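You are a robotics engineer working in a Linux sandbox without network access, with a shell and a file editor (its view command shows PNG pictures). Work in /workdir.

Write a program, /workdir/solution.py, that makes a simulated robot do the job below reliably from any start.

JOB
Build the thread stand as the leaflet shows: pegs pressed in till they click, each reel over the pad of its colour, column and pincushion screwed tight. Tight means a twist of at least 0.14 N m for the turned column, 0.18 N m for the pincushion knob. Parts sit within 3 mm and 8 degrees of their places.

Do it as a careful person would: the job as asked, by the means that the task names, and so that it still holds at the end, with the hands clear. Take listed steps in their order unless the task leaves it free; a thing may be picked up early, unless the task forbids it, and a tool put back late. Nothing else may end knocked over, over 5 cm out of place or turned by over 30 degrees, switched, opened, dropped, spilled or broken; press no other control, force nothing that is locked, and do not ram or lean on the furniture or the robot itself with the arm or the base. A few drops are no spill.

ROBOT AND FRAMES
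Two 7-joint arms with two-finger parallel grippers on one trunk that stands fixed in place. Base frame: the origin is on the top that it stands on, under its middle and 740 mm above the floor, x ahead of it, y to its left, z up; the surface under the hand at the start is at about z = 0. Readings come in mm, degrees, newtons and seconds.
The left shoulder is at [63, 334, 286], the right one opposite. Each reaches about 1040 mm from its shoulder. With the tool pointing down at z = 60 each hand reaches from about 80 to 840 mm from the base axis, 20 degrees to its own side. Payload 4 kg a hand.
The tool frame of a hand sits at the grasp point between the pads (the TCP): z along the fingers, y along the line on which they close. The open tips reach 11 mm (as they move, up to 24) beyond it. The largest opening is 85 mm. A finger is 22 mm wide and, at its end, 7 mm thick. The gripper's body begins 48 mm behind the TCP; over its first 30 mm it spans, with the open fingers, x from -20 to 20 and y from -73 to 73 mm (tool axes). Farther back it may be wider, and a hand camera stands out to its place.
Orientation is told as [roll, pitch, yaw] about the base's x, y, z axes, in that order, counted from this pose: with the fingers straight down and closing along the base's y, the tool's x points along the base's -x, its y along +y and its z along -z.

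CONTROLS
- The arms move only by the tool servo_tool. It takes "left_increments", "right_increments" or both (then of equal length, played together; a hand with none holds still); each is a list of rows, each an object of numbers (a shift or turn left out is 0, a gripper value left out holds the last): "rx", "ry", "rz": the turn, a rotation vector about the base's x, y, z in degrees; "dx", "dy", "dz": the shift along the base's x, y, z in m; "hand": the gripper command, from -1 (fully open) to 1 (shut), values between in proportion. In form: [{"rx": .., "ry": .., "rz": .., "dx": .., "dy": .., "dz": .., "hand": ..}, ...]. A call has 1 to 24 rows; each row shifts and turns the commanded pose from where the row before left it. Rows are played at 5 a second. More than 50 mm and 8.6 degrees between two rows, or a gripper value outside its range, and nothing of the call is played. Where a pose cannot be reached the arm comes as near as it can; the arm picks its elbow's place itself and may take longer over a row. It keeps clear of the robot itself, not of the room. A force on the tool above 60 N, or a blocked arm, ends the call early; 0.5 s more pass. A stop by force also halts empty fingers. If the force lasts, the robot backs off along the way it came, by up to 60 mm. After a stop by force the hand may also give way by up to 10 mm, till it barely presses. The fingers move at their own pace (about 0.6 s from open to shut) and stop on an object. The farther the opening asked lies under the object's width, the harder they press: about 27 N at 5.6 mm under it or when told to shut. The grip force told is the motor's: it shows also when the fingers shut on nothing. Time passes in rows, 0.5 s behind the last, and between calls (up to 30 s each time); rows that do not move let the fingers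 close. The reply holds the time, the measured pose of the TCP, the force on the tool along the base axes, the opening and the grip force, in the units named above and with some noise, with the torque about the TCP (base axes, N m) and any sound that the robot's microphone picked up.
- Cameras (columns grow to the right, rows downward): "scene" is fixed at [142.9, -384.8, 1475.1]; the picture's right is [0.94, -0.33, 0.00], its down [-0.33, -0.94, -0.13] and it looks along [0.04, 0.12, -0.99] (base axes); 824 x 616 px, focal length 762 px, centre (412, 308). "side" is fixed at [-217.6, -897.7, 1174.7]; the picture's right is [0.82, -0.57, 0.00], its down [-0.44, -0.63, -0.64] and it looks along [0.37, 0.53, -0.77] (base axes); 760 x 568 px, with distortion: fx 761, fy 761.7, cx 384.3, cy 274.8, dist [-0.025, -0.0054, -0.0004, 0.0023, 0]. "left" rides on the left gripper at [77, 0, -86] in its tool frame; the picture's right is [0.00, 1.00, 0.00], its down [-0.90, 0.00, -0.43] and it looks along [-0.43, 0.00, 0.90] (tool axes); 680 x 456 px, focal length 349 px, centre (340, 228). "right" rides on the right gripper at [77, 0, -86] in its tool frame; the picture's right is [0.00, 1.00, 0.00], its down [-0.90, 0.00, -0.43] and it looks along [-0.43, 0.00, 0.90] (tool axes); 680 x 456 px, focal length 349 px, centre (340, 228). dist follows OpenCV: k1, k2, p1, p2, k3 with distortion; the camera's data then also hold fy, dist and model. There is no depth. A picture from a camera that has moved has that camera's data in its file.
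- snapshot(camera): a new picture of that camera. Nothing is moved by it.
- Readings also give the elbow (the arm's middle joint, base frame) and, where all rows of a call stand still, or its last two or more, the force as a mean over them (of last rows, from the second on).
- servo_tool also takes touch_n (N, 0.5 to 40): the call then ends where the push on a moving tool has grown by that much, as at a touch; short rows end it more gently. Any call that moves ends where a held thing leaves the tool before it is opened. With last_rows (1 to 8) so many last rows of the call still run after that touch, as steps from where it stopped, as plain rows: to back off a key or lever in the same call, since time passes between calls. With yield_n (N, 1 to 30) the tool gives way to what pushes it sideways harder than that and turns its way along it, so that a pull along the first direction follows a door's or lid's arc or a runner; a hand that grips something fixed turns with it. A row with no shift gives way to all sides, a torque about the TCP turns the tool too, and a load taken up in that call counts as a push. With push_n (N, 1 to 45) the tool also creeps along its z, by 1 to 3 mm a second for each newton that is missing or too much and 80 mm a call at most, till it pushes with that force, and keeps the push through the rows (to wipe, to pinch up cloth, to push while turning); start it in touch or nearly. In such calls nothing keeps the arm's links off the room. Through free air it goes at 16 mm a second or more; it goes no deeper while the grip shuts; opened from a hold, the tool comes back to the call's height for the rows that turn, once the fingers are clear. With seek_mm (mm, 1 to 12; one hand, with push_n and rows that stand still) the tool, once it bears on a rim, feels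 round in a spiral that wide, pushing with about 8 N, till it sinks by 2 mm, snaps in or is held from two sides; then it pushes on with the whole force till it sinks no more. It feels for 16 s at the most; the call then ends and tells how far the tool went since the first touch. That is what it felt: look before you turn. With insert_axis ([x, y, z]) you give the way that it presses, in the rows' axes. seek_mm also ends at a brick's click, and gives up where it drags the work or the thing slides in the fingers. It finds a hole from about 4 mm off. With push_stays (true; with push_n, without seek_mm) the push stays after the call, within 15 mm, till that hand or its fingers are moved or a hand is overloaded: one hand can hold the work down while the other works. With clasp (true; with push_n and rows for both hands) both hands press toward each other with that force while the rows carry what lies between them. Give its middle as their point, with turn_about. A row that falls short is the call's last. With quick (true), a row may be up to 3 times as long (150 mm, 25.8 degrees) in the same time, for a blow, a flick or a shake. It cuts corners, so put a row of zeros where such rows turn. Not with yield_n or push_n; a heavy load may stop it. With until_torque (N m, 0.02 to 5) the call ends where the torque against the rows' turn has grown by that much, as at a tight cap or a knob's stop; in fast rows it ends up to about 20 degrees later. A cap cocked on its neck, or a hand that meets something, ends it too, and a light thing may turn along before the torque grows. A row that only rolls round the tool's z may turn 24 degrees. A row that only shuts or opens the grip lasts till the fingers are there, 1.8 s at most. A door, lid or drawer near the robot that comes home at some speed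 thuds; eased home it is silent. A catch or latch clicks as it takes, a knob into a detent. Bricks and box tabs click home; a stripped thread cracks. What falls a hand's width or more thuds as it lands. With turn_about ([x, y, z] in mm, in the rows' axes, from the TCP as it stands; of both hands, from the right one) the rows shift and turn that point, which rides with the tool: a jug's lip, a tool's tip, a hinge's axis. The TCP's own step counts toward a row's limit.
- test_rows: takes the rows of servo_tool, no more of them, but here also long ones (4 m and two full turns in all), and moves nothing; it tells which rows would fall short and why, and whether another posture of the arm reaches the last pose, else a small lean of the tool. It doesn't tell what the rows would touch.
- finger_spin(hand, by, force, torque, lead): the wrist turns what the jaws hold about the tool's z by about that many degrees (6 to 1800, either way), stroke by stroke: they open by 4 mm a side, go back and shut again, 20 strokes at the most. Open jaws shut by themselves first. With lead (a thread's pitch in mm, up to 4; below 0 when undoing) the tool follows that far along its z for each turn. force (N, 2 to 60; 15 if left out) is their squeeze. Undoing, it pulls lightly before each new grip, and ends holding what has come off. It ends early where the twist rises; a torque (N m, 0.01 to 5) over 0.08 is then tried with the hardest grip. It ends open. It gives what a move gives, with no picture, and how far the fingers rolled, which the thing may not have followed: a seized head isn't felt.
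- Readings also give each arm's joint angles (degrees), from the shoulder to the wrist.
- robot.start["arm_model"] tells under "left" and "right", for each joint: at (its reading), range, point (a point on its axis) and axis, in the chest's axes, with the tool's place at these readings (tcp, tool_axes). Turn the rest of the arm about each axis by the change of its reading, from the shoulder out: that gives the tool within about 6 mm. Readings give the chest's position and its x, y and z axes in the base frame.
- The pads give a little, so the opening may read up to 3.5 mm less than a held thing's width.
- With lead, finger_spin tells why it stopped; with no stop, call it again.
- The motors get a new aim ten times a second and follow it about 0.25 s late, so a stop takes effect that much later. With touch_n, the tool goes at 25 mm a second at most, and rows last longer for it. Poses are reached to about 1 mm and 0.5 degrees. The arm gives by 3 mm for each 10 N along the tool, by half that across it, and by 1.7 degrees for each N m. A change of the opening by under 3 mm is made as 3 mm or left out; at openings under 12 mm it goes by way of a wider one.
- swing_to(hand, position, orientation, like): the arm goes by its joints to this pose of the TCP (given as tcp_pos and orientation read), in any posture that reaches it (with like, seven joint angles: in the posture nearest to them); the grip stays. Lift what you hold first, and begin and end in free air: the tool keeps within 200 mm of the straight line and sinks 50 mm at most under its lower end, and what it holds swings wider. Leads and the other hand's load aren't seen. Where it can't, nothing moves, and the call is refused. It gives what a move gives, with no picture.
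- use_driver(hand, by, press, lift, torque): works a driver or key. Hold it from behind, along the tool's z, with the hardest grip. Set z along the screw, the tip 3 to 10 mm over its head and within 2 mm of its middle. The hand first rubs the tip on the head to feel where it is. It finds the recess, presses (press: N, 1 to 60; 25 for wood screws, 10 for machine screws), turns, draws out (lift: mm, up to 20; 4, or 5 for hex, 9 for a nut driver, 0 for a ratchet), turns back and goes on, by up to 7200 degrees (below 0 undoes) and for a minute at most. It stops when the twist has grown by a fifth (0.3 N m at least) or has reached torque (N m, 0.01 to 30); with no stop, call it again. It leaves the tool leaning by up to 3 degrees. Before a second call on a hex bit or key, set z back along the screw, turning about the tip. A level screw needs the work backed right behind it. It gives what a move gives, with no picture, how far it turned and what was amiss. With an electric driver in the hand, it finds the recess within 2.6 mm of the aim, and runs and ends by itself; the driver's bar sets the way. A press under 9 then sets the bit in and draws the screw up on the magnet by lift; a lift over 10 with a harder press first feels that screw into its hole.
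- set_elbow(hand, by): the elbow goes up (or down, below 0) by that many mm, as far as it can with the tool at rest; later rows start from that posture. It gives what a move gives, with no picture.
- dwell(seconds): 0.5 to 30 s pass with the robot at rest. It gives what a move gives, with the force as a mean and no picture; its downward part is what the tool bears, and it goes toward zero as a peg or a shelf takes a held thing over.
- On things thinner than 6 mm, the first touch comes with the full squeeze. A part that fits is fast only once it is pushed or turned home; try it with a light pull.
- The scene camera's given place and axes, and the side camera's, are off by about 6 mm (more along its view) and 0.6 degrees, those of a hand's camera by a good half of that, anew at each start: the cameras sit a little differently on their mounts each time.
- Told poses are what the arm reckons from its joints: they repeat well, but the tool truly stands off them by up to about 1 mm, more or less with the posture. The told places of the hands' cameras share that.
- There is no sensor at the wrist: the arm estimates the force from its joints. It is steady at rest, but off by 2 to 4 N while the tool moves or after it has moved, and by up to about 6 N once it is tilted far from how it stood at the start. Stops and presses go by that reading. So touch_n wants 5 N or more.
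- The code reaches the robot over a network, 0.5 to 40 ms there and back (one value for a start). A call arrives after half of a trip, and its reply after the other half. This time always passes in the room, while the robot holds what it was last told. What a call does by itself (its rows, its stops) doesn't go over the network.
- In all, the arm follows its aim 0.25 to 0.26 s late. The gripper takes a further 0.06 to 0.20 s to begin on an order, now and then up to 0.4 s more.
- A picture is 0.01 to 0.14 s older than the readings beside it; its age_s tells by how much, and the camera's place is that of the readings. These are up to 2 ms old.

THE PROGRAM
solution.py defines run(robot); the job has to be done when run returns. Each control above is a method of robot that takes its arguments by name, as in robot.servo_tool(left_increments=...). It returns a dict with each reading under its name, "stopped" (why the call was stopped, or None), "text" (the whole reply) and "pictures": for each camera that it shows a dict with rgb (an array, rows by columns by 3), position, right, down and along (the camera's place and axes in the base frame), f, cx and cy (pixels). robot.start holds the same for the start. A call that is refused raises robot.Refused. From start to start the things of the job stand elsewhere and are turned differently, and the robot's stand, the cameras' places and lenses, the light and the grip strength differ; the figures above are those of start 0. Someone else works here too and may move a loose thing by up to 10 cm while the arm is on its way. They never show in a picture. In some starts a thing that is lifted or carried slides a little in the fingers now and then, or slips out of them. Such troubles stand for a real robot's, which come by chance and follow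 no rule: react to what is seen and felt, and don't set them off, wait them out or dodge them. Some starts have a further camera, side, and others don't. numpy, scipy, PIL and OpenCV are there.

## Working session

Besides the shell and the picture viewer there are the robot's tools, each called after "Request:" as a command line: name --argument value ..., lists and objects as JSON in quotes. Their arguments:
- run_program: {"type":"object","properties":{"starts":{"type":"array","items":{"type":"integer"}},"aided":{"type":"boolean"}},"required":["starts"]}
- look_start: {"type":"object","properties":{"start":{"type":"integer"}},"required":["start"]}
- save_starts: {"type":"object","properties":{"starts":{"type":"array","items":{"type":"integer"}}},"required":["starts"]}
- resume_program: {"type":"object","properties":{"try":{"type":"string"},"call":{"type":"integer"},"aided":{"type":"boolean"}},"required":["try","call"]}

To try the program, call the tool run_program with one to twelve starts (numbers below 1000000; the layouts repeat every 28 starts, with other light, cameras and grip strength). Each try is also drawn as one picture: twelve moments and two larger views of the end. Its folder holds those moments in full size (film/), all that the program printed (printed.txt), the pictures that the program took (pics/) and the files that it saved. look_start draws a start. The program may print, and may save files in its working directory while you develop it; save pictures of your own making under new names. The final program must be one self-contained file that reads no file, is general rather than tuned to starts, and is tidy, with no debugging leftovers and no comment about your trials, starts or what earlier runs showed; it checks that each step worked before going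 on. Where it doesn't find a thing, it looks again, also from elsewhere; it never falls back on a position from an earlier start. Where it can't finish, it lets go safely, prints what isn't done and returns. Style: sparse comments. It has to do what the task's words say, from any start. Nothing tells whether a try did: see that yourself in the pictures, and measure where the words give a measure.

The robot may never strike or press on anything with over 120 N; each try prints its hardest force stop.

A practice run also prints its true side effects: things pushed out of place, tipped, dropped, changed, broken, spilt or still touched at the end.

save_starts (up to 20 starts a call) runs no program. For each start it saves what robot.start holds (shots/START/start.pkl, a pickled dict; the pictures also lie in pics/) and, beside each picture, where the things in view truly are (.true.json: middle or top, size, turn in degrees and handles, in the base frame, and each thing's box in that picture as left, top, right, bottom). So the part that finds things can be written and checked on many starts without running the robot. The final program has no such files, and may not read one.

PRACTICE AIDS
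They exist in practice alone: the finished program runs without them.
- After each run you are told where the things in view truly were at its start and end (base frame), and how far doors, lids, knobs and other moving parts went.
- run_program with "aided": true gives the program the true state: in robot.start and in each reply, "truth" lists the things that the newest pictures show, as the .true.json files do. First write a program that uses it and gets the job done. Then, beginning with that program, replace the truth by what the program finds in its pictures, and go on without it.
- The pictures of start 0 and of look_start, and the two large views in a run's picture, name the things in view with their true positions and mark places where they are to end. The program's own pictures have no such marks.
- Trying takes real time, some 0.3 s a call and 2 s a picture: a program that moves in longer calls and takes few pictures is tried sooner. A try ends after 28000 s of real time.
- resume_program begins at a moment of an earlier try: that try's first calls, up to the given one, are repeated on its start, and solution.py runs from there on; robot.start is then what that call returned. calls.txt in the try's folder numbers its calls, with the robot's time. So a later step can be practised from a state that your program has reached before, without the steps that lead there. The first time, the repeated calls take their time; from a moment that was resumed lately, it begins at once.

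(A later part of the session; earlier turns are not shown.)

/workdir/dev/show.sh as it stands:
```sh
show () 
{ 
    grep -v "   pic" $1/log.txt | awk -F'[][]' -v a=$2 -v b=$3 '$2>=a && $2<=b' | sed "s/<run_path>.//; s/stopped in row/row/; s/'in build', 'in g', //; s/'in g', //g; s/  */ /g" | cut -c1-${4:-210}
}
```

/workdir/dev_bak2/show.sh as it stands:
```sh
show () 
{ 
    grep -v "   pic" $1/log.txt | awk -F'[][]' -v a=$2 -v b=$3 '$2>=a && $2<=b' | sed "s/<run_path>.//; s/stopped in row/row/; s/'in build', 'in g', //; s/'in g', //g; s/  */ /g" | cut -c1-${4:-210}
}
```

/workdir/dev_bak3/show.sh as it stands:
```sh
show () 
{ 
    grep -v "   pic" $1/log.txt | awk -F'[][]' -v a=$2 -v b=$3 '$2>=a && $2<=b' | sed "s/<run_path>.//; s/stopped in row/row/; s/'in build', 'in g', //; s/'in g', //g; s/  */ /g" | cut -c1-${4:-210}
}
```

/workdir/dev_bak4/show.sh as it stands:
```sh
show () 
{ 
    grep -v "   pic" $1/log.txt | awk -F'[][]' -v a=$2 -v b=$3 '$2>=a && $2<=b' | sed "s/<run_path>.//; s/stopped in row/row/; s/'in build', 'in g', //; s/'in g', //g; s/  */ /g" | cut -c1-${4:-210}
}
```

Request:
run_program --starts '[270,275,256,268]' --aided true

```text
start 270: the program ran to its end; ended at 589 s after 348 calls; force stops 0; side effects: none; picture: runs/033_start270/film.png
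truly, at the start (base frame, mm): thread stand foot middle [223.0, -23.0, 18.0], turned -72.0 degrees; red cotton reel middle [324.0, 148.0, 31.0], turned 176.0 degrees; yellow cotton reel middle [218.0, 276.0, 31.0], turned 18.0 degrees; green cotton reel middle [234.0, 436.0, 15.0], turned -7.0 degrees; blue cotton reel middle [78.0, 239.0, 23.0], turned -67.0 degrees; white cotton reel middle [130.0, 391.0, 26.0], turned 91.0 degrees; pin dish middle [259.0, -314.0, 16.0], turned 89.0 degrees; wooden peg middle [175.0, -180.0, 42.0], turned -90.0 degrees; wooden peg middle [175.0, -230.0, 42.0], turned -90.0 degrees; wooden peg middle [175.0, -280.0, 42.0], turned -90.0 degrees; wooden peg middle [175.0, -330.0, 42.0], turned -90.0 degrees; wooden peg middle [175.0, -380.0, 42.0], turned -90.0 degrees; turned column middle [250.0, -180.0, 63.0], turned -90.0 degrees; pincushion knob middle [364.0, -179.0, 33.0], turned -164.0 degrees; thread stand leaflet middle [546.0, 69.0, 133.0], turned -88.0 degrees; reel board middle [280.0, 250.0, 9.0], turned -90.0 degrees
truly, at the end (base frame, mm): thread stand foot middle [223.0, -23.0, 18.0], turned -72.0 degrees; red cotton reel middle [326.0, 147.0, 31.0], turned 176.0 degrees; yellow cotton reel middle [219.0, 275.0, 31.0], turned 18.0 degrees; green cotton reel middle [234.0, 436.0, 15.0], turned -7.0 degrees; blue cotton reel middle [321.0, -476.0, 23.0], turned -44.0 degrees; white cotton reel middle [110.0, 217.0, 16.0], turned 110.0 degrees; pin dish middle [259.0, -314.0, 16.0], turned 89.0 degrees; wooden peg middle [175.0, -180.0, 42.0], turned -90.0 degrees; wooden peg middle [175.0, -230.0, 42.0], turned -90.0 degrees; wooden peg middle [175.0, -280.0, 42.0], turned -90.0 degrees; wooden peg middle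 [175.0, -330.0, 42.0], turned -90.0 degrees; wooden peg middle [175.0, -380.0, 42.0], turned -90.0 degrees; turned column middle [250.0, -180.0, 63.0], turned -90.0 degrees; pincushion knob middle [364.0, -179.0, 33.0], turned -164.0 degrees; thread stand board middle [280.0, -280.0, 12.0], turned -90.0 degrees; reel board middle [281.0, 249.0, 9.0], turned -89.0 degrees
   lies at ([78.0, 239.0, 23.0], 0, 'r 93 phi -79') [([77.0, 239.0, 23.0], 0)]
   lies at ([130.0, 391.0, 26.0], 15, 'r 93 phi 41') [([128.0, 391.0, 26.0], 14)]
case 0 lie -53
   lies at ([104.0, 254.0, 15.0], 90, 'r 88 phi -60') [([103.0, 253.0, 16.0], 90)]
   -> fetched 105 s
case 1 stand -57
   lies at ([96.0, 274.0, 23.0], 0, 'r 67 phi -57') [([95.0, 274.0, 23.0], 0)]
   -> fetched 86 s
case 2 stand -60
   lies at ([98.0, 265.0, 23.0], 0, 'r 75 phi -60') [([96.0, 265.0, 23.0], 1)]
   -> fetched 58 s
call last):
  File "solution.py", line 2099, in run
    try: _run(robot)
         ~~~~^^^^^^^
  File "solution.py", line 2026, in run
    job.build()
    ~~~~~~~~~^^
  File "solution.py", line 2160, in _stage
    if not self.lost and self.go(pusher, hover, 20.):
                         ~~~~~~~^^^^^^^^^^^^^^^^^^^^
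  File "solution.py", line 1485, in go
    self.park(self.other(arm))
    ~~~~~~~~~^^^^^^^^^^^^^^^^^
  File "solution.py", line 1475, in park
    arm.travel(self.route(arm, self.parking(arm), opening) or arm.arc(arm.aim, self.parking(arm)), opening)
    ~~~~~~~~~~^^^^^^^^^^^^^^^^^^^^^^^^^^^^^^^^^^^^^^^^^^^^^^^^^^^^^^^^^^^^^^^^^^^^^^^^^^^^^^^^^^^^^^^^^^^^^
  File "solution.py", line 473, in travel
    raise Stopped(f'the {self.name} arm {stopped.split(";")[0]}')
<run_path>.Stopped: the right arm stopped in row 9 (right hand): the arm was blocked (upper arm on something outside)

sim 589 s, real 537 s

start 275: the program ran to its end; ended at 1562 s after 819 calls; force stops 0; side effects: none; picture: runs/033_start275/film.png
truly, at the start (base frame, mm): thread stand foot middle [226.0, 189.0, 18.0], turned -94.0 degrees; red cotton reel middle [298.0, 389.0, 31.0], turned -77.0 degrees; yellow cotton reel middle [159.0, 529.0, 31.0], turned -145.0 degrees; green cotton reel middle [290.0, 559.0, 31.0], turned 66.0 degrees; blue cotton reel middle [107.0, 431.0, 23.0], turned -69.0 degrees; white cotton reel middle [193.0, 475.0, 31.0], turned 13.0 degrees; pin dish middle [264.0, -238.0, 13.0], turned -39.0 degrees; wooden peg middle [175.0, 20.0, 42.0], turned -90.0 degrees; wooden peg middle [175.0, -30.0, 42.0], turned -90.0 degrees; wooden peg middle [175.0, -80.0, 42.0], turned -90.0 degrees; wooden peg middle [175.0, -130.0, 42.0], turned -90.0 degrees; wooden peg middle [175.0, -180.0, 42.0], turned -90.0 degrees; turned column middle [250.0, 20.0, 63.0], turned -90.0 degrees; pincushion knob middle [281.0, -111.0, 33.0], turned 107.0 degrees; thread stand leaflet middle [547.0, 99.0, 133.0], turned -91.0 degrees; thread stand board middle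 [280.0, -80.0, 12.0], turned -90.0 degrees
truly, at the end (base frame, mm): thread stand foot middle [226.0, 189.0, 18.0], turned -94.0 degrees; red cotton reel middle [298.0, 389.0, 31.0], turned -77.0 degrees; yellow cotton reel middle [159.0, 529.0, 31.0], turned -145.0 degrees; green cotton reel middle [290.0, 559.0, 31.0], turned 66.0 degrees; blue cotton reel middle [474.0, 665.0, 16.0], turned -77.0 degrees; white cotton reel middle [193.0, 475.0, 31.0], turned 13.0 degrees; pin dish middle [264.0, -238.0, 13.0], turned -38.0 degrees; wooden peg middle [175.0, 20.0, 42.0], turned -90.0 degrees; wooden peg middle [175.0, -30.0, 42.0], turned -90.0 degrees; wooden peg middle [175.0, -80.0, 42.0], turned -90.0 degrees; wooden peg middle [175.0, -130.0, 42.0], turned -90.0 degrees; wooden peg middle [175.0, -180.0, 42.0], turned -90.0 degrees; turned column middle [250.0, 20.0, 63.0], turned -90.0 degrees; pincushion knob middle [281.0, -111.0, 33.0], turned 107.0 degrees; reel board middle [280.0, 450.0, 9.0], turned -90.0 degrees; thread stand board middle [280.0, -80.0, 12.0], turned -90.0 degrees
   lies at ([107.0, 431.0, 23.0], 0, 'r 111 phi 65') [([106.0, 433.0, 23.0], 2)]
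case 0 stand 95
   lies at ([54.0, 399.0, 23.0], 0, 'r 69 phi 95') [([54.0, 401.0, 24.0], 0)]
   -> fetched 63 s
case 1 lie 2
   lies at ([134.0, 332.0, 20.0], 79, 'r 74 phi 2') [([133.0, 334.0, 19.0], 80)]
   -> fetched 93 s
case 2 lie 0
   lies at ([134.0, 316.0, 16.0], 90, 'r 75 phi -11') [([132.0, 317.0, 16.0], 90)]
   setback the blue reel is not where it was
   -> fetched 197 s
case 3 lie -8
   lies at ([171.0, 294.0, 15.0], 90, 'r 117 phi -18') [([169.0, 295.0, 16.0], 89)]
   -> fetched 93 s
   staging the left arm fell short
case 4 lie 84
   setback the left arm stopped in row 14 (left hand): the held thing left the tool
   setback the blue reel is not to be seen
   setback the blue reel is not to be seen
   setback the blue reel is not to be seen
   setback the blue reel is not to be seen
   setback the blue reel is not to be seen
   -> FAILED 752 s
Not done: peg in the red pad, peg in the yellow pad, peg in the green pad, peg in the blue pad, peg in the white pad, red reel, yellow reel, green reel, blue reel, white reel, column, dish, knob.
sim 1562 s, real 1571 s

start 256: the program ran to its end; ended at 641 s after 357 calls; force stops 0; side effects: none; picture: runs/033_start256/film.png
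truly, at the start (base frame, mm): thread stand foot middle [220.0, -20.0, 18.0], turned -80.0 degrees; red cotton reel middle [277.0, 312.0, 31.0], turned 158.0 degrees; yellow cotton reel middle [161.0, 318.0, 31.0], turned -161.0 degrees; green cotton reel middle [336.0, 183.0, 31.0], turned -154.0 degrees; blue cotton reel middle [66.0, 160.0, 23.0], turned 40.0 degrees; white cotton reel middle [225.0, 369.0, 31.0], turned 37.0 degrees; pin dish middle [265.0, -439.0, 13.0], turned 142.0 degrees; wooden peg middle [175.0, -180.0, 42.0], turned -90.0 degrees; wooden peg middle [175.0, -230.0, 42.0], turned -90.0 degrees; wooden peg middle [175.0, -280.0, 42.0], turned -90.0 degrees; wooden peg middle [175.0, -330.0, 42.0], turned -90.0 degrees; wooden peg middle [175.0, -380.0, 42.0], turned -90.0 degrees; turned column middle [250.0, -180.0, 63.0], turned -90.0 degrees; pincushion knob middle [313.0, -280.0, 33.0], turned 94.0 degrees; thread stand leaflet middle [531.0, 81.0, 133.0], turned -89.0 degrees; thread stand board middle [280.0, -280.0, 12.0], turned -90.0 degrees
truly, at the end (base frame, mm): thread stand foot middle [220.0, -20.0, 18.0], turned -80.0 degrees; red cotton reel middle [281.0, 311.0, 31.0], turned 159.0 degrees; yellow cotton reel middle [307.0, 449.0, 16.0], turned 1.0 degrees; green cotton reel middle [342.0, 183.0, 31.0], turned -153.0 degrees; blue cotton reel middle [65.0, 161.0, 23.0], turned 39.0 degrees; white cotton reel middle [228.0, 367.0, 31.0], turned 38.0 degrees; pin dish middle [265.0, -439.0, 13.0], turned 142.0 degrees; wooden peg middle [175.0, -180.0, 42.0], turned -90.0 degrees; wooden peg middle [175.0, -230.0, 42.0], turned -90.0 degrees; wooden peg middle [175.0, -280.0, 42.0], turned -90.0 degrees; wooden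 peg middle [175.0, -330.0, 42.0], turned -90.0 degrees; wooden peg middle [175.0, -380.0, 42.0], turned -90.0 degrees; turned column middle [250.0, -180.0, 63.0], turned -90.0 degrees; pincushion knob middle [313.0, -280.0, 33.0], turned 94.0 degrees; thread stand board middle [280.0, -280.0, 12.0], turned -90.0 degrees; reel board middle [285.0, 249.0, 9.0], turned -89.0 degrees
   lies at ([161.0, 318.0, 31.0], 0, 'r 102 phi -7') [([161.0, 320.0, 31.0], 1)]
case 0 lie -40
   lies at ([99.0, 219.0, 16.0], 90, 'r 118 phi -71') [([99.0, 220.0, 16.0], 90)]
   -> fetched 95 s
   staging the right arm stopped in row 16 (right hand): the held thing left the tool
case 1 lie -56
   lies at ([66.0, 118.0, 16.0], 90, 'r 212 phi -88') [([66.0, 119.0, 16.0], 89)]
   setback the fingers did not get hold of the yellow reel
   -> fetched 202 s
case 2 lie -51
   lies at ([114.0, 253.0, 16.0], 90, 'r 94 phi -55') [([115.0, 254.0, 16.0], 90)]
   -> fetched 74 s
no staging
Not done: peg in the red pad, peg in the yellow pad, peg in the green pad, peg in the blue pad, peg in the white pad, red reel, yellow reel, green reel, blue reel, white reel, column, dish, knob.
sim 641 s, real 576 s

start 268: the program ran to its end; ended at 766 s after 454 calls; force stops 0; side effects: none; picture: runs/033_start268/film.png
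truly, at the start (base frame, mm): thread stand foot middle [253.0, 206.0, 18.0], turned -84.0 degrees; red cotton reel middle [235.0, 616.0, 15.0], turned 3.0 degrees; yellow cotton reel middle [115.0, 532.0, 23.0], turned 170.0 degrees; green cotton reel middle [237.0, 447.0, 31.0], turned 6.0 degrees; blue cotton reel middle [162.0, 370.0, 31.0], turned 103.0 degrees; pin dish middle [249.0, -210.0, 16.0], turned 96.0 degrees; wooden peg middle [175.0, 20.0, 42.0], turned -90.0 degrees; wooden peg middle [175.0, -30.0, 42.0], turned -90.0 degrees; wooden peg middle [175.0, -80.0, 42.0], turned -90.0 degrees; wooden peg middle [175.0, -130.0, 42.0], turned -90.0 degrees; wooden peg middle [175.0, -180.0, 42.0], turned -90.0 degrees; turned column middle [250.0, 20.0, 63.0], turned -90.0 degrees; pincushion knob middle [340.0, -97.0, 33.0], turned 50.0 degrees; thread stand board middle [280.0, -80.0, 12.0], turned -90.0 degrees; thread stand leaflet middle [543.0, 309.0, 133.0], turned -94.0 degrees; reel board middle [280.0, 450.0, 9.0], turned -90.0 degrees
truly, at the end (base frame, mm): 
   lies at [] [([109.0, 441.0, 23.0], 1)]
   lies at ([162.0, 370.0, 31.0], 0, 'r 110 phi 21') [([162.0, 370.0, 31.0], 0)]
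case 0 lie 1
   lies at ([133.0, 323.0, 16.0], 90, 'r 73 phi -5') [([133.0, 324.0, 16.0], 90)]
   setback the fingers did not get hold of the blue reel
   -> fetched 175 s
case 1 lie 52
   lies at [] [([321.0, 649.0, 23.0], 1)]
   -> fetched 56 s
case 2 stand 94
   lies at ([55.0, 399.0, 23.0], 180, 'r 69 phi 94') [([55.0, 399.0, 23.0], 0)]
   -> fetched 90 s
case 3 lie 2
   lies at ([221.0, 725.0, 23.0], 180, 'r 427 phi 68') [([222.0, 725.0, 23.0], 0)]
   -> fetched 52 s
case 4 stand 55
   lies at [] [([100.0, 389.0, 23.0], 1)]
   -> fetched 55 s
Not done: peg in the red pad, peg in the yellow pad, peg in the green pad, peg in the blue pad, peg in the white pad, red reel, yellow reel, green reel, blue reel, white reel, column, dish, knob.
sim 766 s, real 703 s
```

```bash
cd /workdir; cp keep/solution_026.py solution.py; source dev/show.sh; show runs/033_start270 500 9999 260 | tail -24; echo; grep -v "   pic" runs/033_start256/log.txt | grep -B9 -A2 "did not get hold" | cut -c1-240; echo; grep -v "   pic" runs/033_start268/log.txt | grep -B9 -A2 "did not get hold" | cut -c1-240; echo; grep -v "   pic" runs/033_start275/log.txt | grep -B12 -A2 "fell short\|left the tool" | cut -c1-240
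```

```text
[507] foot found True foot [222.9 -23.4 17.5] t0.0 err [-0.1 -0.4 -0.5] tt0 [0.8, 0.81]
[507] parts 13 red[325, 147, 30]/0 yel[218, 275, 31]/0 blu[322, -476, 23]/1 gre[233, 436, 16]/90 whi[96, 265, 23]/1 col[251, -180, 62]/0 kno[365, -179, 33]/0 dis[260, -314, 16]/0 peg[176, -280, 42]/1 peg[175, -329, 42]/1 peg[175, -179, 42]/1 peg[175, -230, 42]
[532] grasp right spin 300.0 lean -20 False 32 q [ 66. 40. -19. 96. 0. 29. -145.]
[532] refit white reel [ 97.5 265.9 22.8] t0.2 err [-0.5 0.9 -0.2] tt0 S0.87 moved [ 1.1 1.3 -0.3] 12
[536] #291 servo_tool r {'touch_n': 7.0} [ 98.8 262.1 43.1] F [ 0.5 2.2 -2.1] Tz 0.17 w 45.2 
[541] put_down [320. 450. 0.] [0. 0. 1.]
[541] carried [320. 450. 0.] spin None w 32.0 q [ 67. 40. -19. 95. 1. 30. -146.]
[541] put_down [270. 525. 0.] [0. 0. 1.]
[541] carried [270. 525. 0.] spin None w 32.0 q [ 67. 40. -19. 95. 1. 30. -146.]
[541] put_down [345. 525. 0.] [0. 0. 1.]
[541] carried [345. 525. 0.] spin None w 32.0 q [ 67. 40. -19. 95. 1. 30. -146.]
[541] put_down [ 245. -550. 0.] [0. 0. 1.]
[547] carried [ 245. -550. 0.] spin 0.0 w 32.0 q [-50. 31. -18. 120. 26. 51. 13.]
[547] held white reel [ 244.2 -549.3 68.7] t0.1 err [-0.8 0.7 -0.3] tt0 base [11.3 -0.5 42.2] was [11. 0. 41.8] tilt -19.9 S0.93 8
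[550] #300 servo_tool r {'touch_n': 5.0} [ 248.6 -550.8 42.7] F [-0.1 0.5 -0.5] Tz 0.00 w 32.0 row 7 (right hand): the force on the tool changed by as much as 
[556] grasp right spin 0.0 lean -45 False 32 q [-37. 46. -14. 102. 27. 79. 7.]
[556] refit white reel [ 245. -550.4 22.9] t0.2 err [-1. 0.6 -0.1] tt0 S0.95 moved [ 0. -0.4 0.1] 12
[560] #306 servo_tool r {'touch_n': 7.0} [ 252.6 -550.7 39.3] F [-0.4 0.7 -2. ] Tz 0.12 w 44.8 
[563] put_down [132. 226.5 19. ] [-0.9 -0.3 -0. ]
[574] carried [132. 226.5 19. ] spin 180.0 w 32.0 q [ 97. 53. -20. 95. 73. 66. -143.]
[574] held white reel [111.1 219.7 63.7] t90.3 err [ 1.1 0.7 -1.3] tt90 base [23.3 -0.1 33.6] was [22.7 0. 33.2] tilt -45.5 S0.87 8
[578] #313 servo_tool r {'touch_n': 5.0} [ 93.6 213.5 24.2] F [ 1.4 0.8 -2.9] Tz 0.11 w 32.0 row 9 (right hand): the force on the tool changed by as much as 
[589] #317 servo_tool r {} [ 382.2 -430.2 258.9] F [ 1. 0.6 -0.3] Tz 0.19 w 13.6 row 9 (right hand): the arm was blocked (upper arm on something 

[397]   refit yellow reel [ 65.6 117.4  15.7] t90.1 err [-0.4 -0.6 -0.3] tt90 S0.90 moved [ 0.  -1.3 -0.1] 2
[401]    #195 servo_tool r {'touch_n': 7.0} [ 60.2 110.1  26.3] F [ 0.9 -0.3 -0.5] Tz -0.07 w 40.6   
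[404]  put_down [345. -77.  19.] [ 0. -1.  0.]
[407]  carried [345. -77.  19.] spin 180.0 w 31.6 q [ 12.  34. -35. 120.  33.  36.  20.]
[407]   held yellow reel [ 344.5 -100.1   63.3] t90.0 err [ 0.5 -0.1 -0.7] tt90 base [31.7 -0.4 11. ] was [32.   0.  10.7] tilt -89.9 S0.94 8
[410]    #201 servo_tool r {'touch_n': 5.0} [ 345.5 -109.2   26.3] F [ 1.5 -0.1  0. ] Tz 0.03 w 31.6 stopped in row 8 (right hand): the force on the tool changed by as much as   
[425]  grasp left spin 0.0 lean 60 False 32 q [ 58.  64. -18.  50.  26.  98.  16.]
[425]   refit yellow reel [ 342.7 -100.3   15. ] t90.1 err [-0.3 -0.3 -1. ] tt90 S0.98 moved [-2.3 -0.3 -1. ] 2
[429]    #210 servo_tool l {'touch_n': 7.0} [ 341.9 -114.1   26.2] F [-0.7 -2.5  1.2] Tz 0.03 w 44.9   
[432] TROUBLE <run_path>.Trouble: the fingers did not get hold of the yellow reel ['in _get', 'in fetch', 'in pick_up', 'in take']
[435] SURVEY call 215
[450]    #227 swing_to r {} [230.5 -89.8 310.3] F [-0.1  0.2 -0.1] Tz -0.16 w 84.6   

[182]    #90 set_elbow l {'by': 200} [234.5 332.1 109.1] F [-1.6  0.9  0.7] Tz 0.05 w 20.3   
[198]    #102 swing_to r {} [205.1 -44.8 265.6] F [ 0.5 -0.4  0.3] Tz -0.17 w 85.0   
[207]    #111 swing_to l {} [315.3 455.5 264.7] F [ 0.7 -1.5  1.7] Tz 0.06 w 85.0   
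[208]   foot found True foot [252.8 207.2  17.5] t0.0 err [-0.2  1.2 -0.5] tt0 [0.92, 0.92]
[208]   parts 13 kno[340, -96, 33]/1?0.65 gre[237, 449, 32]/0 yel[115, 532, 23]/0 whi[145, 675, 23]/0 red[235, 616, 16]/90 blu[133, 324, 16]/90 col[249, 21, 62]/1 dis[250, -210, 16]/1 peg[176, -180, 42]/0 peg[175, -130, 42]/1 peg[173, 21, 4
[234]    #116 swing_to l {} [227.7 554.3 270.1] F [-0.1  0.   2. ] Tz -0.01 w 14.3   
[240]  grasp right spin 180.0 lean -41 False 39 q [ 43.  59. -25.  84. -42.  43. 118.]
[240]   refit blue reel [133.6 324.1  16.4] t90.3 err [0.6 1.1 0.4] tt90 S0.92 moved [0.6 0.4 0.1] 2
[244]    #121 servo_tool r {'touch_n': 7.0} [144.1 303.6  32.9] F [ 2.6 -2.1  1.7] Tz -0.08 w 59.1   
[247] TROUBLE <run_path>.Trouble: the fingers did not get hold of the blue reel ['in _get', 'in fetch', 'in pick_up', 'in take']
[250] SURVEY call 126
[269]    #139 swing_to l {} [220.1  70.4 269.7] F [-0.3 -0.1  0.2] Tz -0.07 w 85.0   

[765]  put_down [345. 100.   0.] [0. 0. 1.]
[767]  carried [345. 100.   0.] spin 60.0 w 30.8 q [ 47.  42. -15.  89.  14.  50.  -7.]
[767]   held blue reel [344.2  99.1  69.3] t0.3 err [ 0.2  0.1 -0.7] tt1 base [ 0.2 -0.3 42.2] was [ 0.7 -0.  43.1] tilt -0.1 S0.96 8
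[770]    #388 servo_tool r {'touch_n': 5.0} [344.8 100.   41.8] F [-0.9  0.2  3.6] Tz -0.13 w 30.8 stopped in row 7 (right hand): the force on the tool changed by as much as   
[783]  grasp left spin 90.0 lean 60 False 32 q [  74.   63.   26.   77.   11.   93. -145.]
[783]   refit blue reel [343.7 104.9  21.8] t9.8 err [-1.3  4.9 -1.2] tt0 S1.00 moved [-1.3  4.9 -1. ] 12
[785]   refit blue reel [343.6 108.   21.1] t14.3 err [-1.4  8.  -1.9] tt0 S0.78 moved [-0.   3.1 -3. ] 12
[786]   refit blue reel [343.7 107.3  23.4] t14.2 err [-1.3  7.3  0.4] tt0 S0.73 moved [ 0.  -0.7 -1.3] 12
[790]    #400 servo_tool l {'touch_n': 7.0} [343.   94.4  36.1] F [1.3 1.5 1.8] Tz 0.15 w 45.2   
[795]  put_down [ 86.1 432.7  19. ] [-0.6  0.8 -0. ]
[802]  carried [ 86.1 432.7  19. ] spin 0.0 w 30.8 q [-94.  31.  20. 139. -23.  44.   9.]
[802]   held blue reel [ 71.9 450.5  69.6] t102.2 err [-0.1 -1.5 -1.4] tt104 base [-33.8  -0.7  18.2] was [-28.5  -0.   27.3] tilt 71.9 S0.74 12
[804] TROUBLE <run_path>.Trouble: the left arm fell short ['in _stage', 'in g', 'in put_down', 'in travel']
[806] CASE 4
[806] SURVEY call 411
--
[835]  carried [345. 650.   0.] spin None w 30.8 q [-59.  -4.  -0. 110.   0.  74.  49.]
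[835]  put_down [270. 725.   0.] [0. 0. 1.]
[835]  carried [270. 725.   0.] spin None w 30.8 q [-59.  -4.  -0. 110.   0.  74.  49.]
[835]  put_down [345. 725.   0.] [0. 0. 1.]
[835]  carried [345. 725.   0.] spin None w 30.8 q [-59.  -4.  -0. 110.   0.  74.  49.]
[835]  put_down [345. 100.   0.] [0. 0. 1.]
[835]  carried [345. 100.   0.] spin None w 30.8 q [-59.  -4.  -0. 110.   0.  74.  49.]
[835]  put_down [95. 50.  0.] [0. 0. 1.]
[835]  carried [95. 50.  0.] spin None w 30.8 q [-59.  -4.  -0. 110.   0.  74.  49.]
[835]  put_down [195. 673.  25.] [ 0. -1.  0.]
[835]  carried [195. 673.  25.] spin None w 30.8 q [-59.  -4.  -0. 110.   0.  74.  49.]
[835]  put_down [178.7 666.3  25. ] [ 0.7 -0.7  0. ]
[855]    #437 servo_tool l {} [203.9 640.2 184.6] F [-0.1 -0.3  1.2] Tz -0.10 w 0.0 stopped in row 14 (left hand): the held thing left the tool; the commanded  ['heard: thud'] 
[855] TROUBLE <run_path>.Stopped: the left arm stopped in row 14 (left hand): the held thing left the tool ['in _get', 'in put_aside', 'in <genexpr>', 'in g', 'in put_down', 'in g', 'in carry', 'in go', 'in travel']
[857] SURVEY call 439
[867]    #443 swing_to l {} [204.2  44.8 265. ] F [ 0.2 -0.4 -0.3] Tz 0.03 w 84.7   
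```

View /workdir/runs/033_start270/film.png

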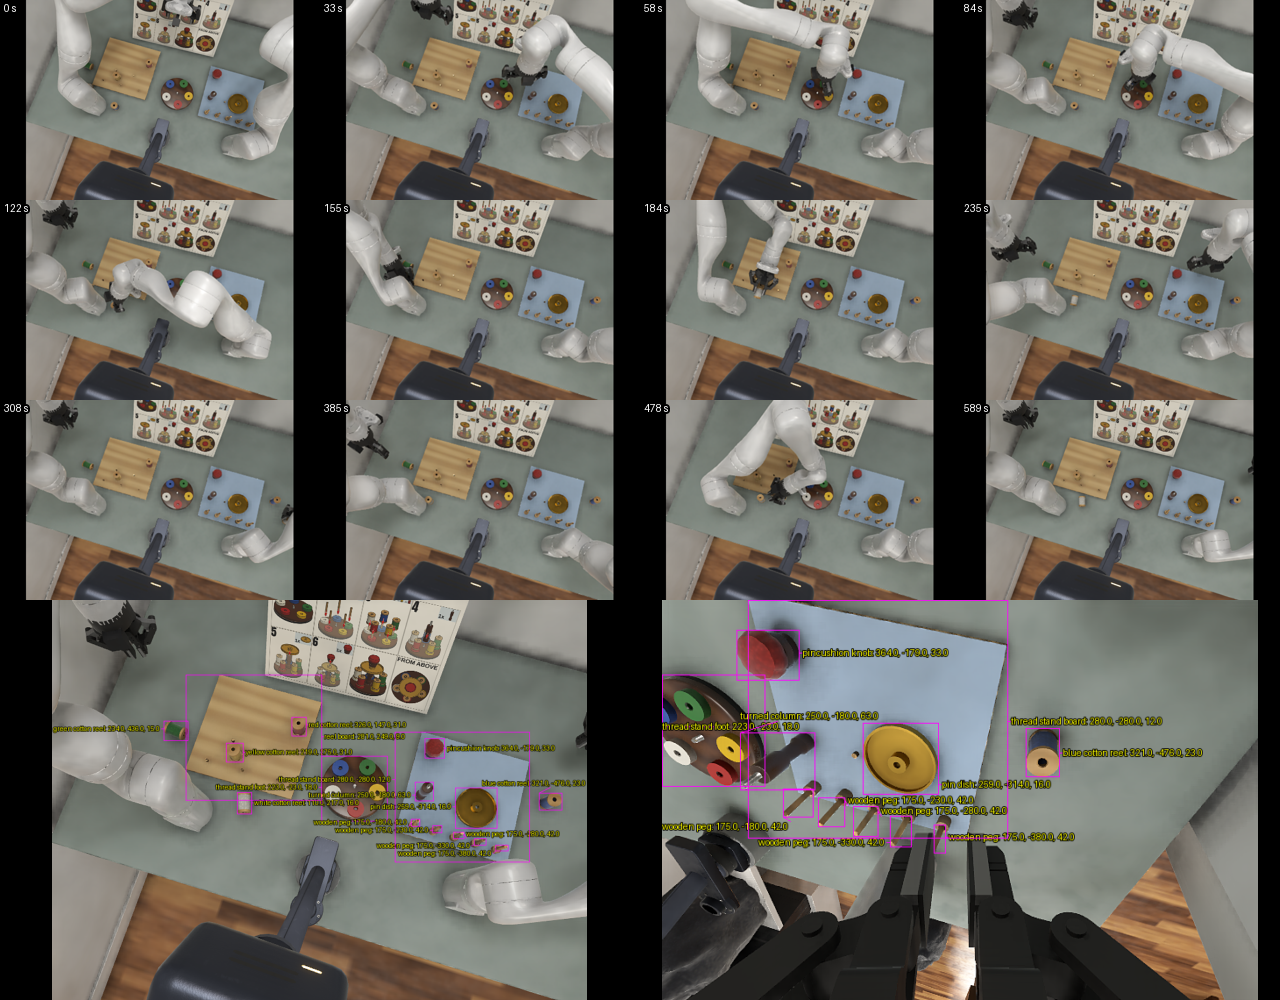

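View /workdir/runs/033_start275/film.png

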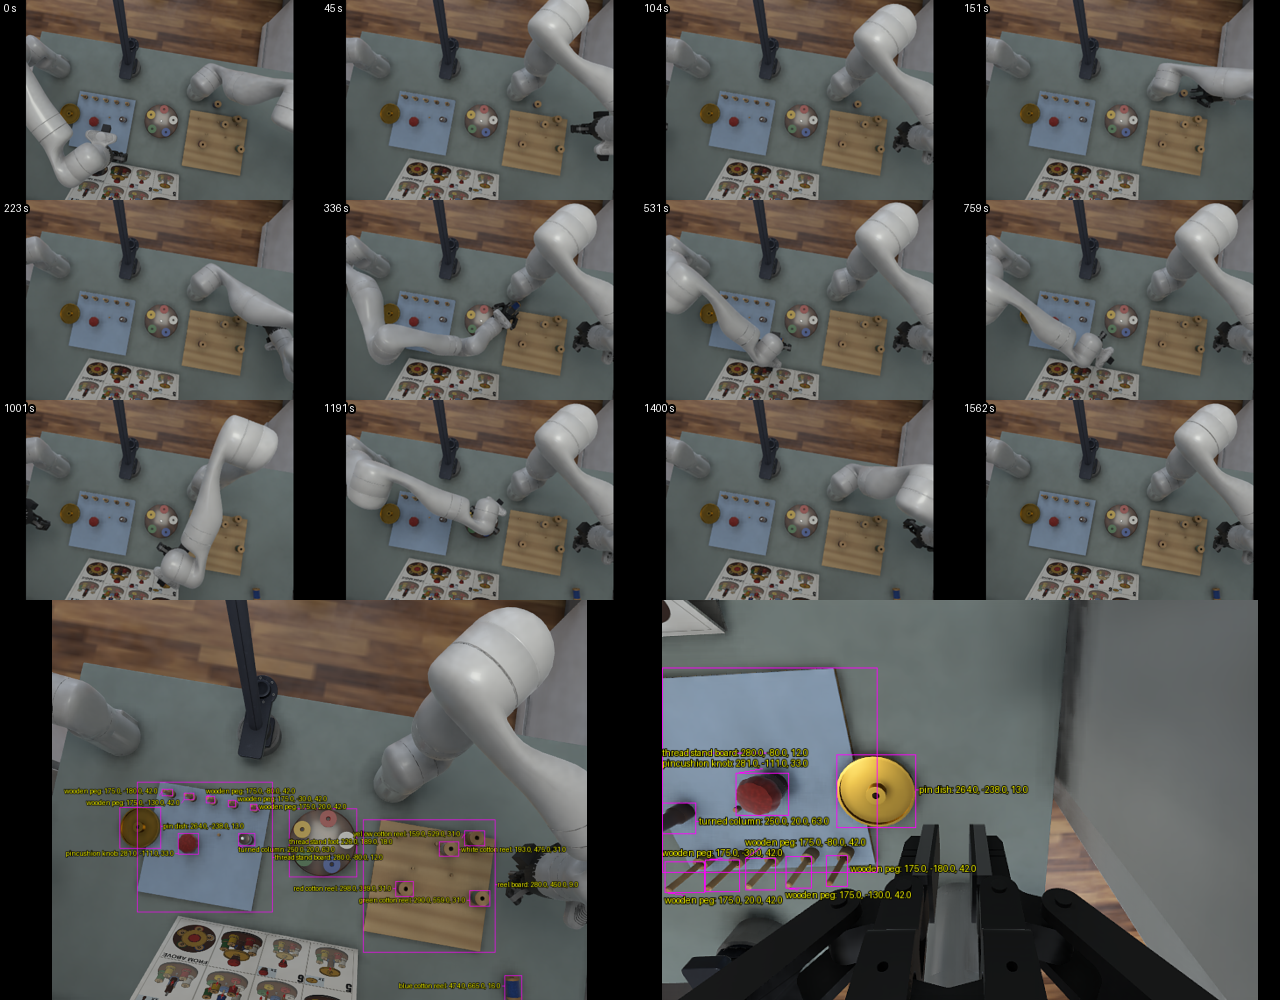

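```bash
cd /workdir; ls; ls dev keep; wc -l dev/p*.py solution.py; cmp solution.py keep/solution_026.py && echo same; cat dev/mk.sh
```

```text
__pycache__
dev
dev_bak1
dev_bak2
dev_bak3
dev_bak4
keep
my
pics
runs
shots
solution.py
start0
dev:
base0.py
collect.py
colours.pkl
data.py
dbg.py
dropped.pkl
drops.py
e1.py
e2.py
e3.py
e4.py
e5.py
e6.py
ed.py
f1.out
f2.out
fake.py
final.py
g1.py
g2.py
g3.py
held.py
inject.py
lib.py
meas.py
mk.sh
mkres.sh
mont.py
o1
o2
ortho.py
p1_geom.py
p2a_view.py
p2b_find.py
p2c_scene.py
p3_arm.py
p4_plan.py
p5_job.py
pr.sh
probe1.py
probe2.py
res.py
s1.py
shapefit.py
show.sh
stage.py
t0.py
t1.py
t10.py
t11.py
t12.py
t13.py
t14.py
t15.py
t16.py
t17.py
t18.py
t19.py
t2.py
t20.py
t21.py
t22.py
t23.py
t24.py
t25.py
t26.py
t27.py
t28.py
t29.py
t3.py
t30.py
t31.py
t32.py
t33.py
t34.py
t35.py
t36.py
t37.py
t38.py
t39.py
t4.py
t40.py
t41.py
t42.py
t43.py
t44.py
t45.py
t46.py
t47.py
t48.py
t49.py
t5.py
t50.py
t51.py
t52.py
t53.py
t54.py
t6.out
t6.py
t7.py
t8.py
t9.py
t_plan.py
truthlib.py
worlds.pkl

keep:
solution_019.py
solution_026.py
   275 dev/p1_geom.py
   135 dev/p2a_view.py
   383 dev/p2b_find.py
   140 dev/p2c_scene.py
   254 dev/p3_arm.py
   250 dev/p4_plan.py
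   594 dev/p5_job.py
    33 dev/probe1.py
    34 dev/probe2.py
  2014 solution.py
  4112 total
same
#!/bin/bash
cd /workdir/dev; cat p1_geom.py p3_arm.py p2a_view.py p2b_find.py p2c_scene.py p4_plan.py p5_job.py > final.py
if [ "$1" = final ]; then cp final.py ../solution.py; else cat final.py dbg.py > ../solution.py; fi
python -m pyflakes ../solution.py 2>/dev/null || python -c "compile(open('../solution.py').read(),'s','exec')"; wc -l ../solution.py
```

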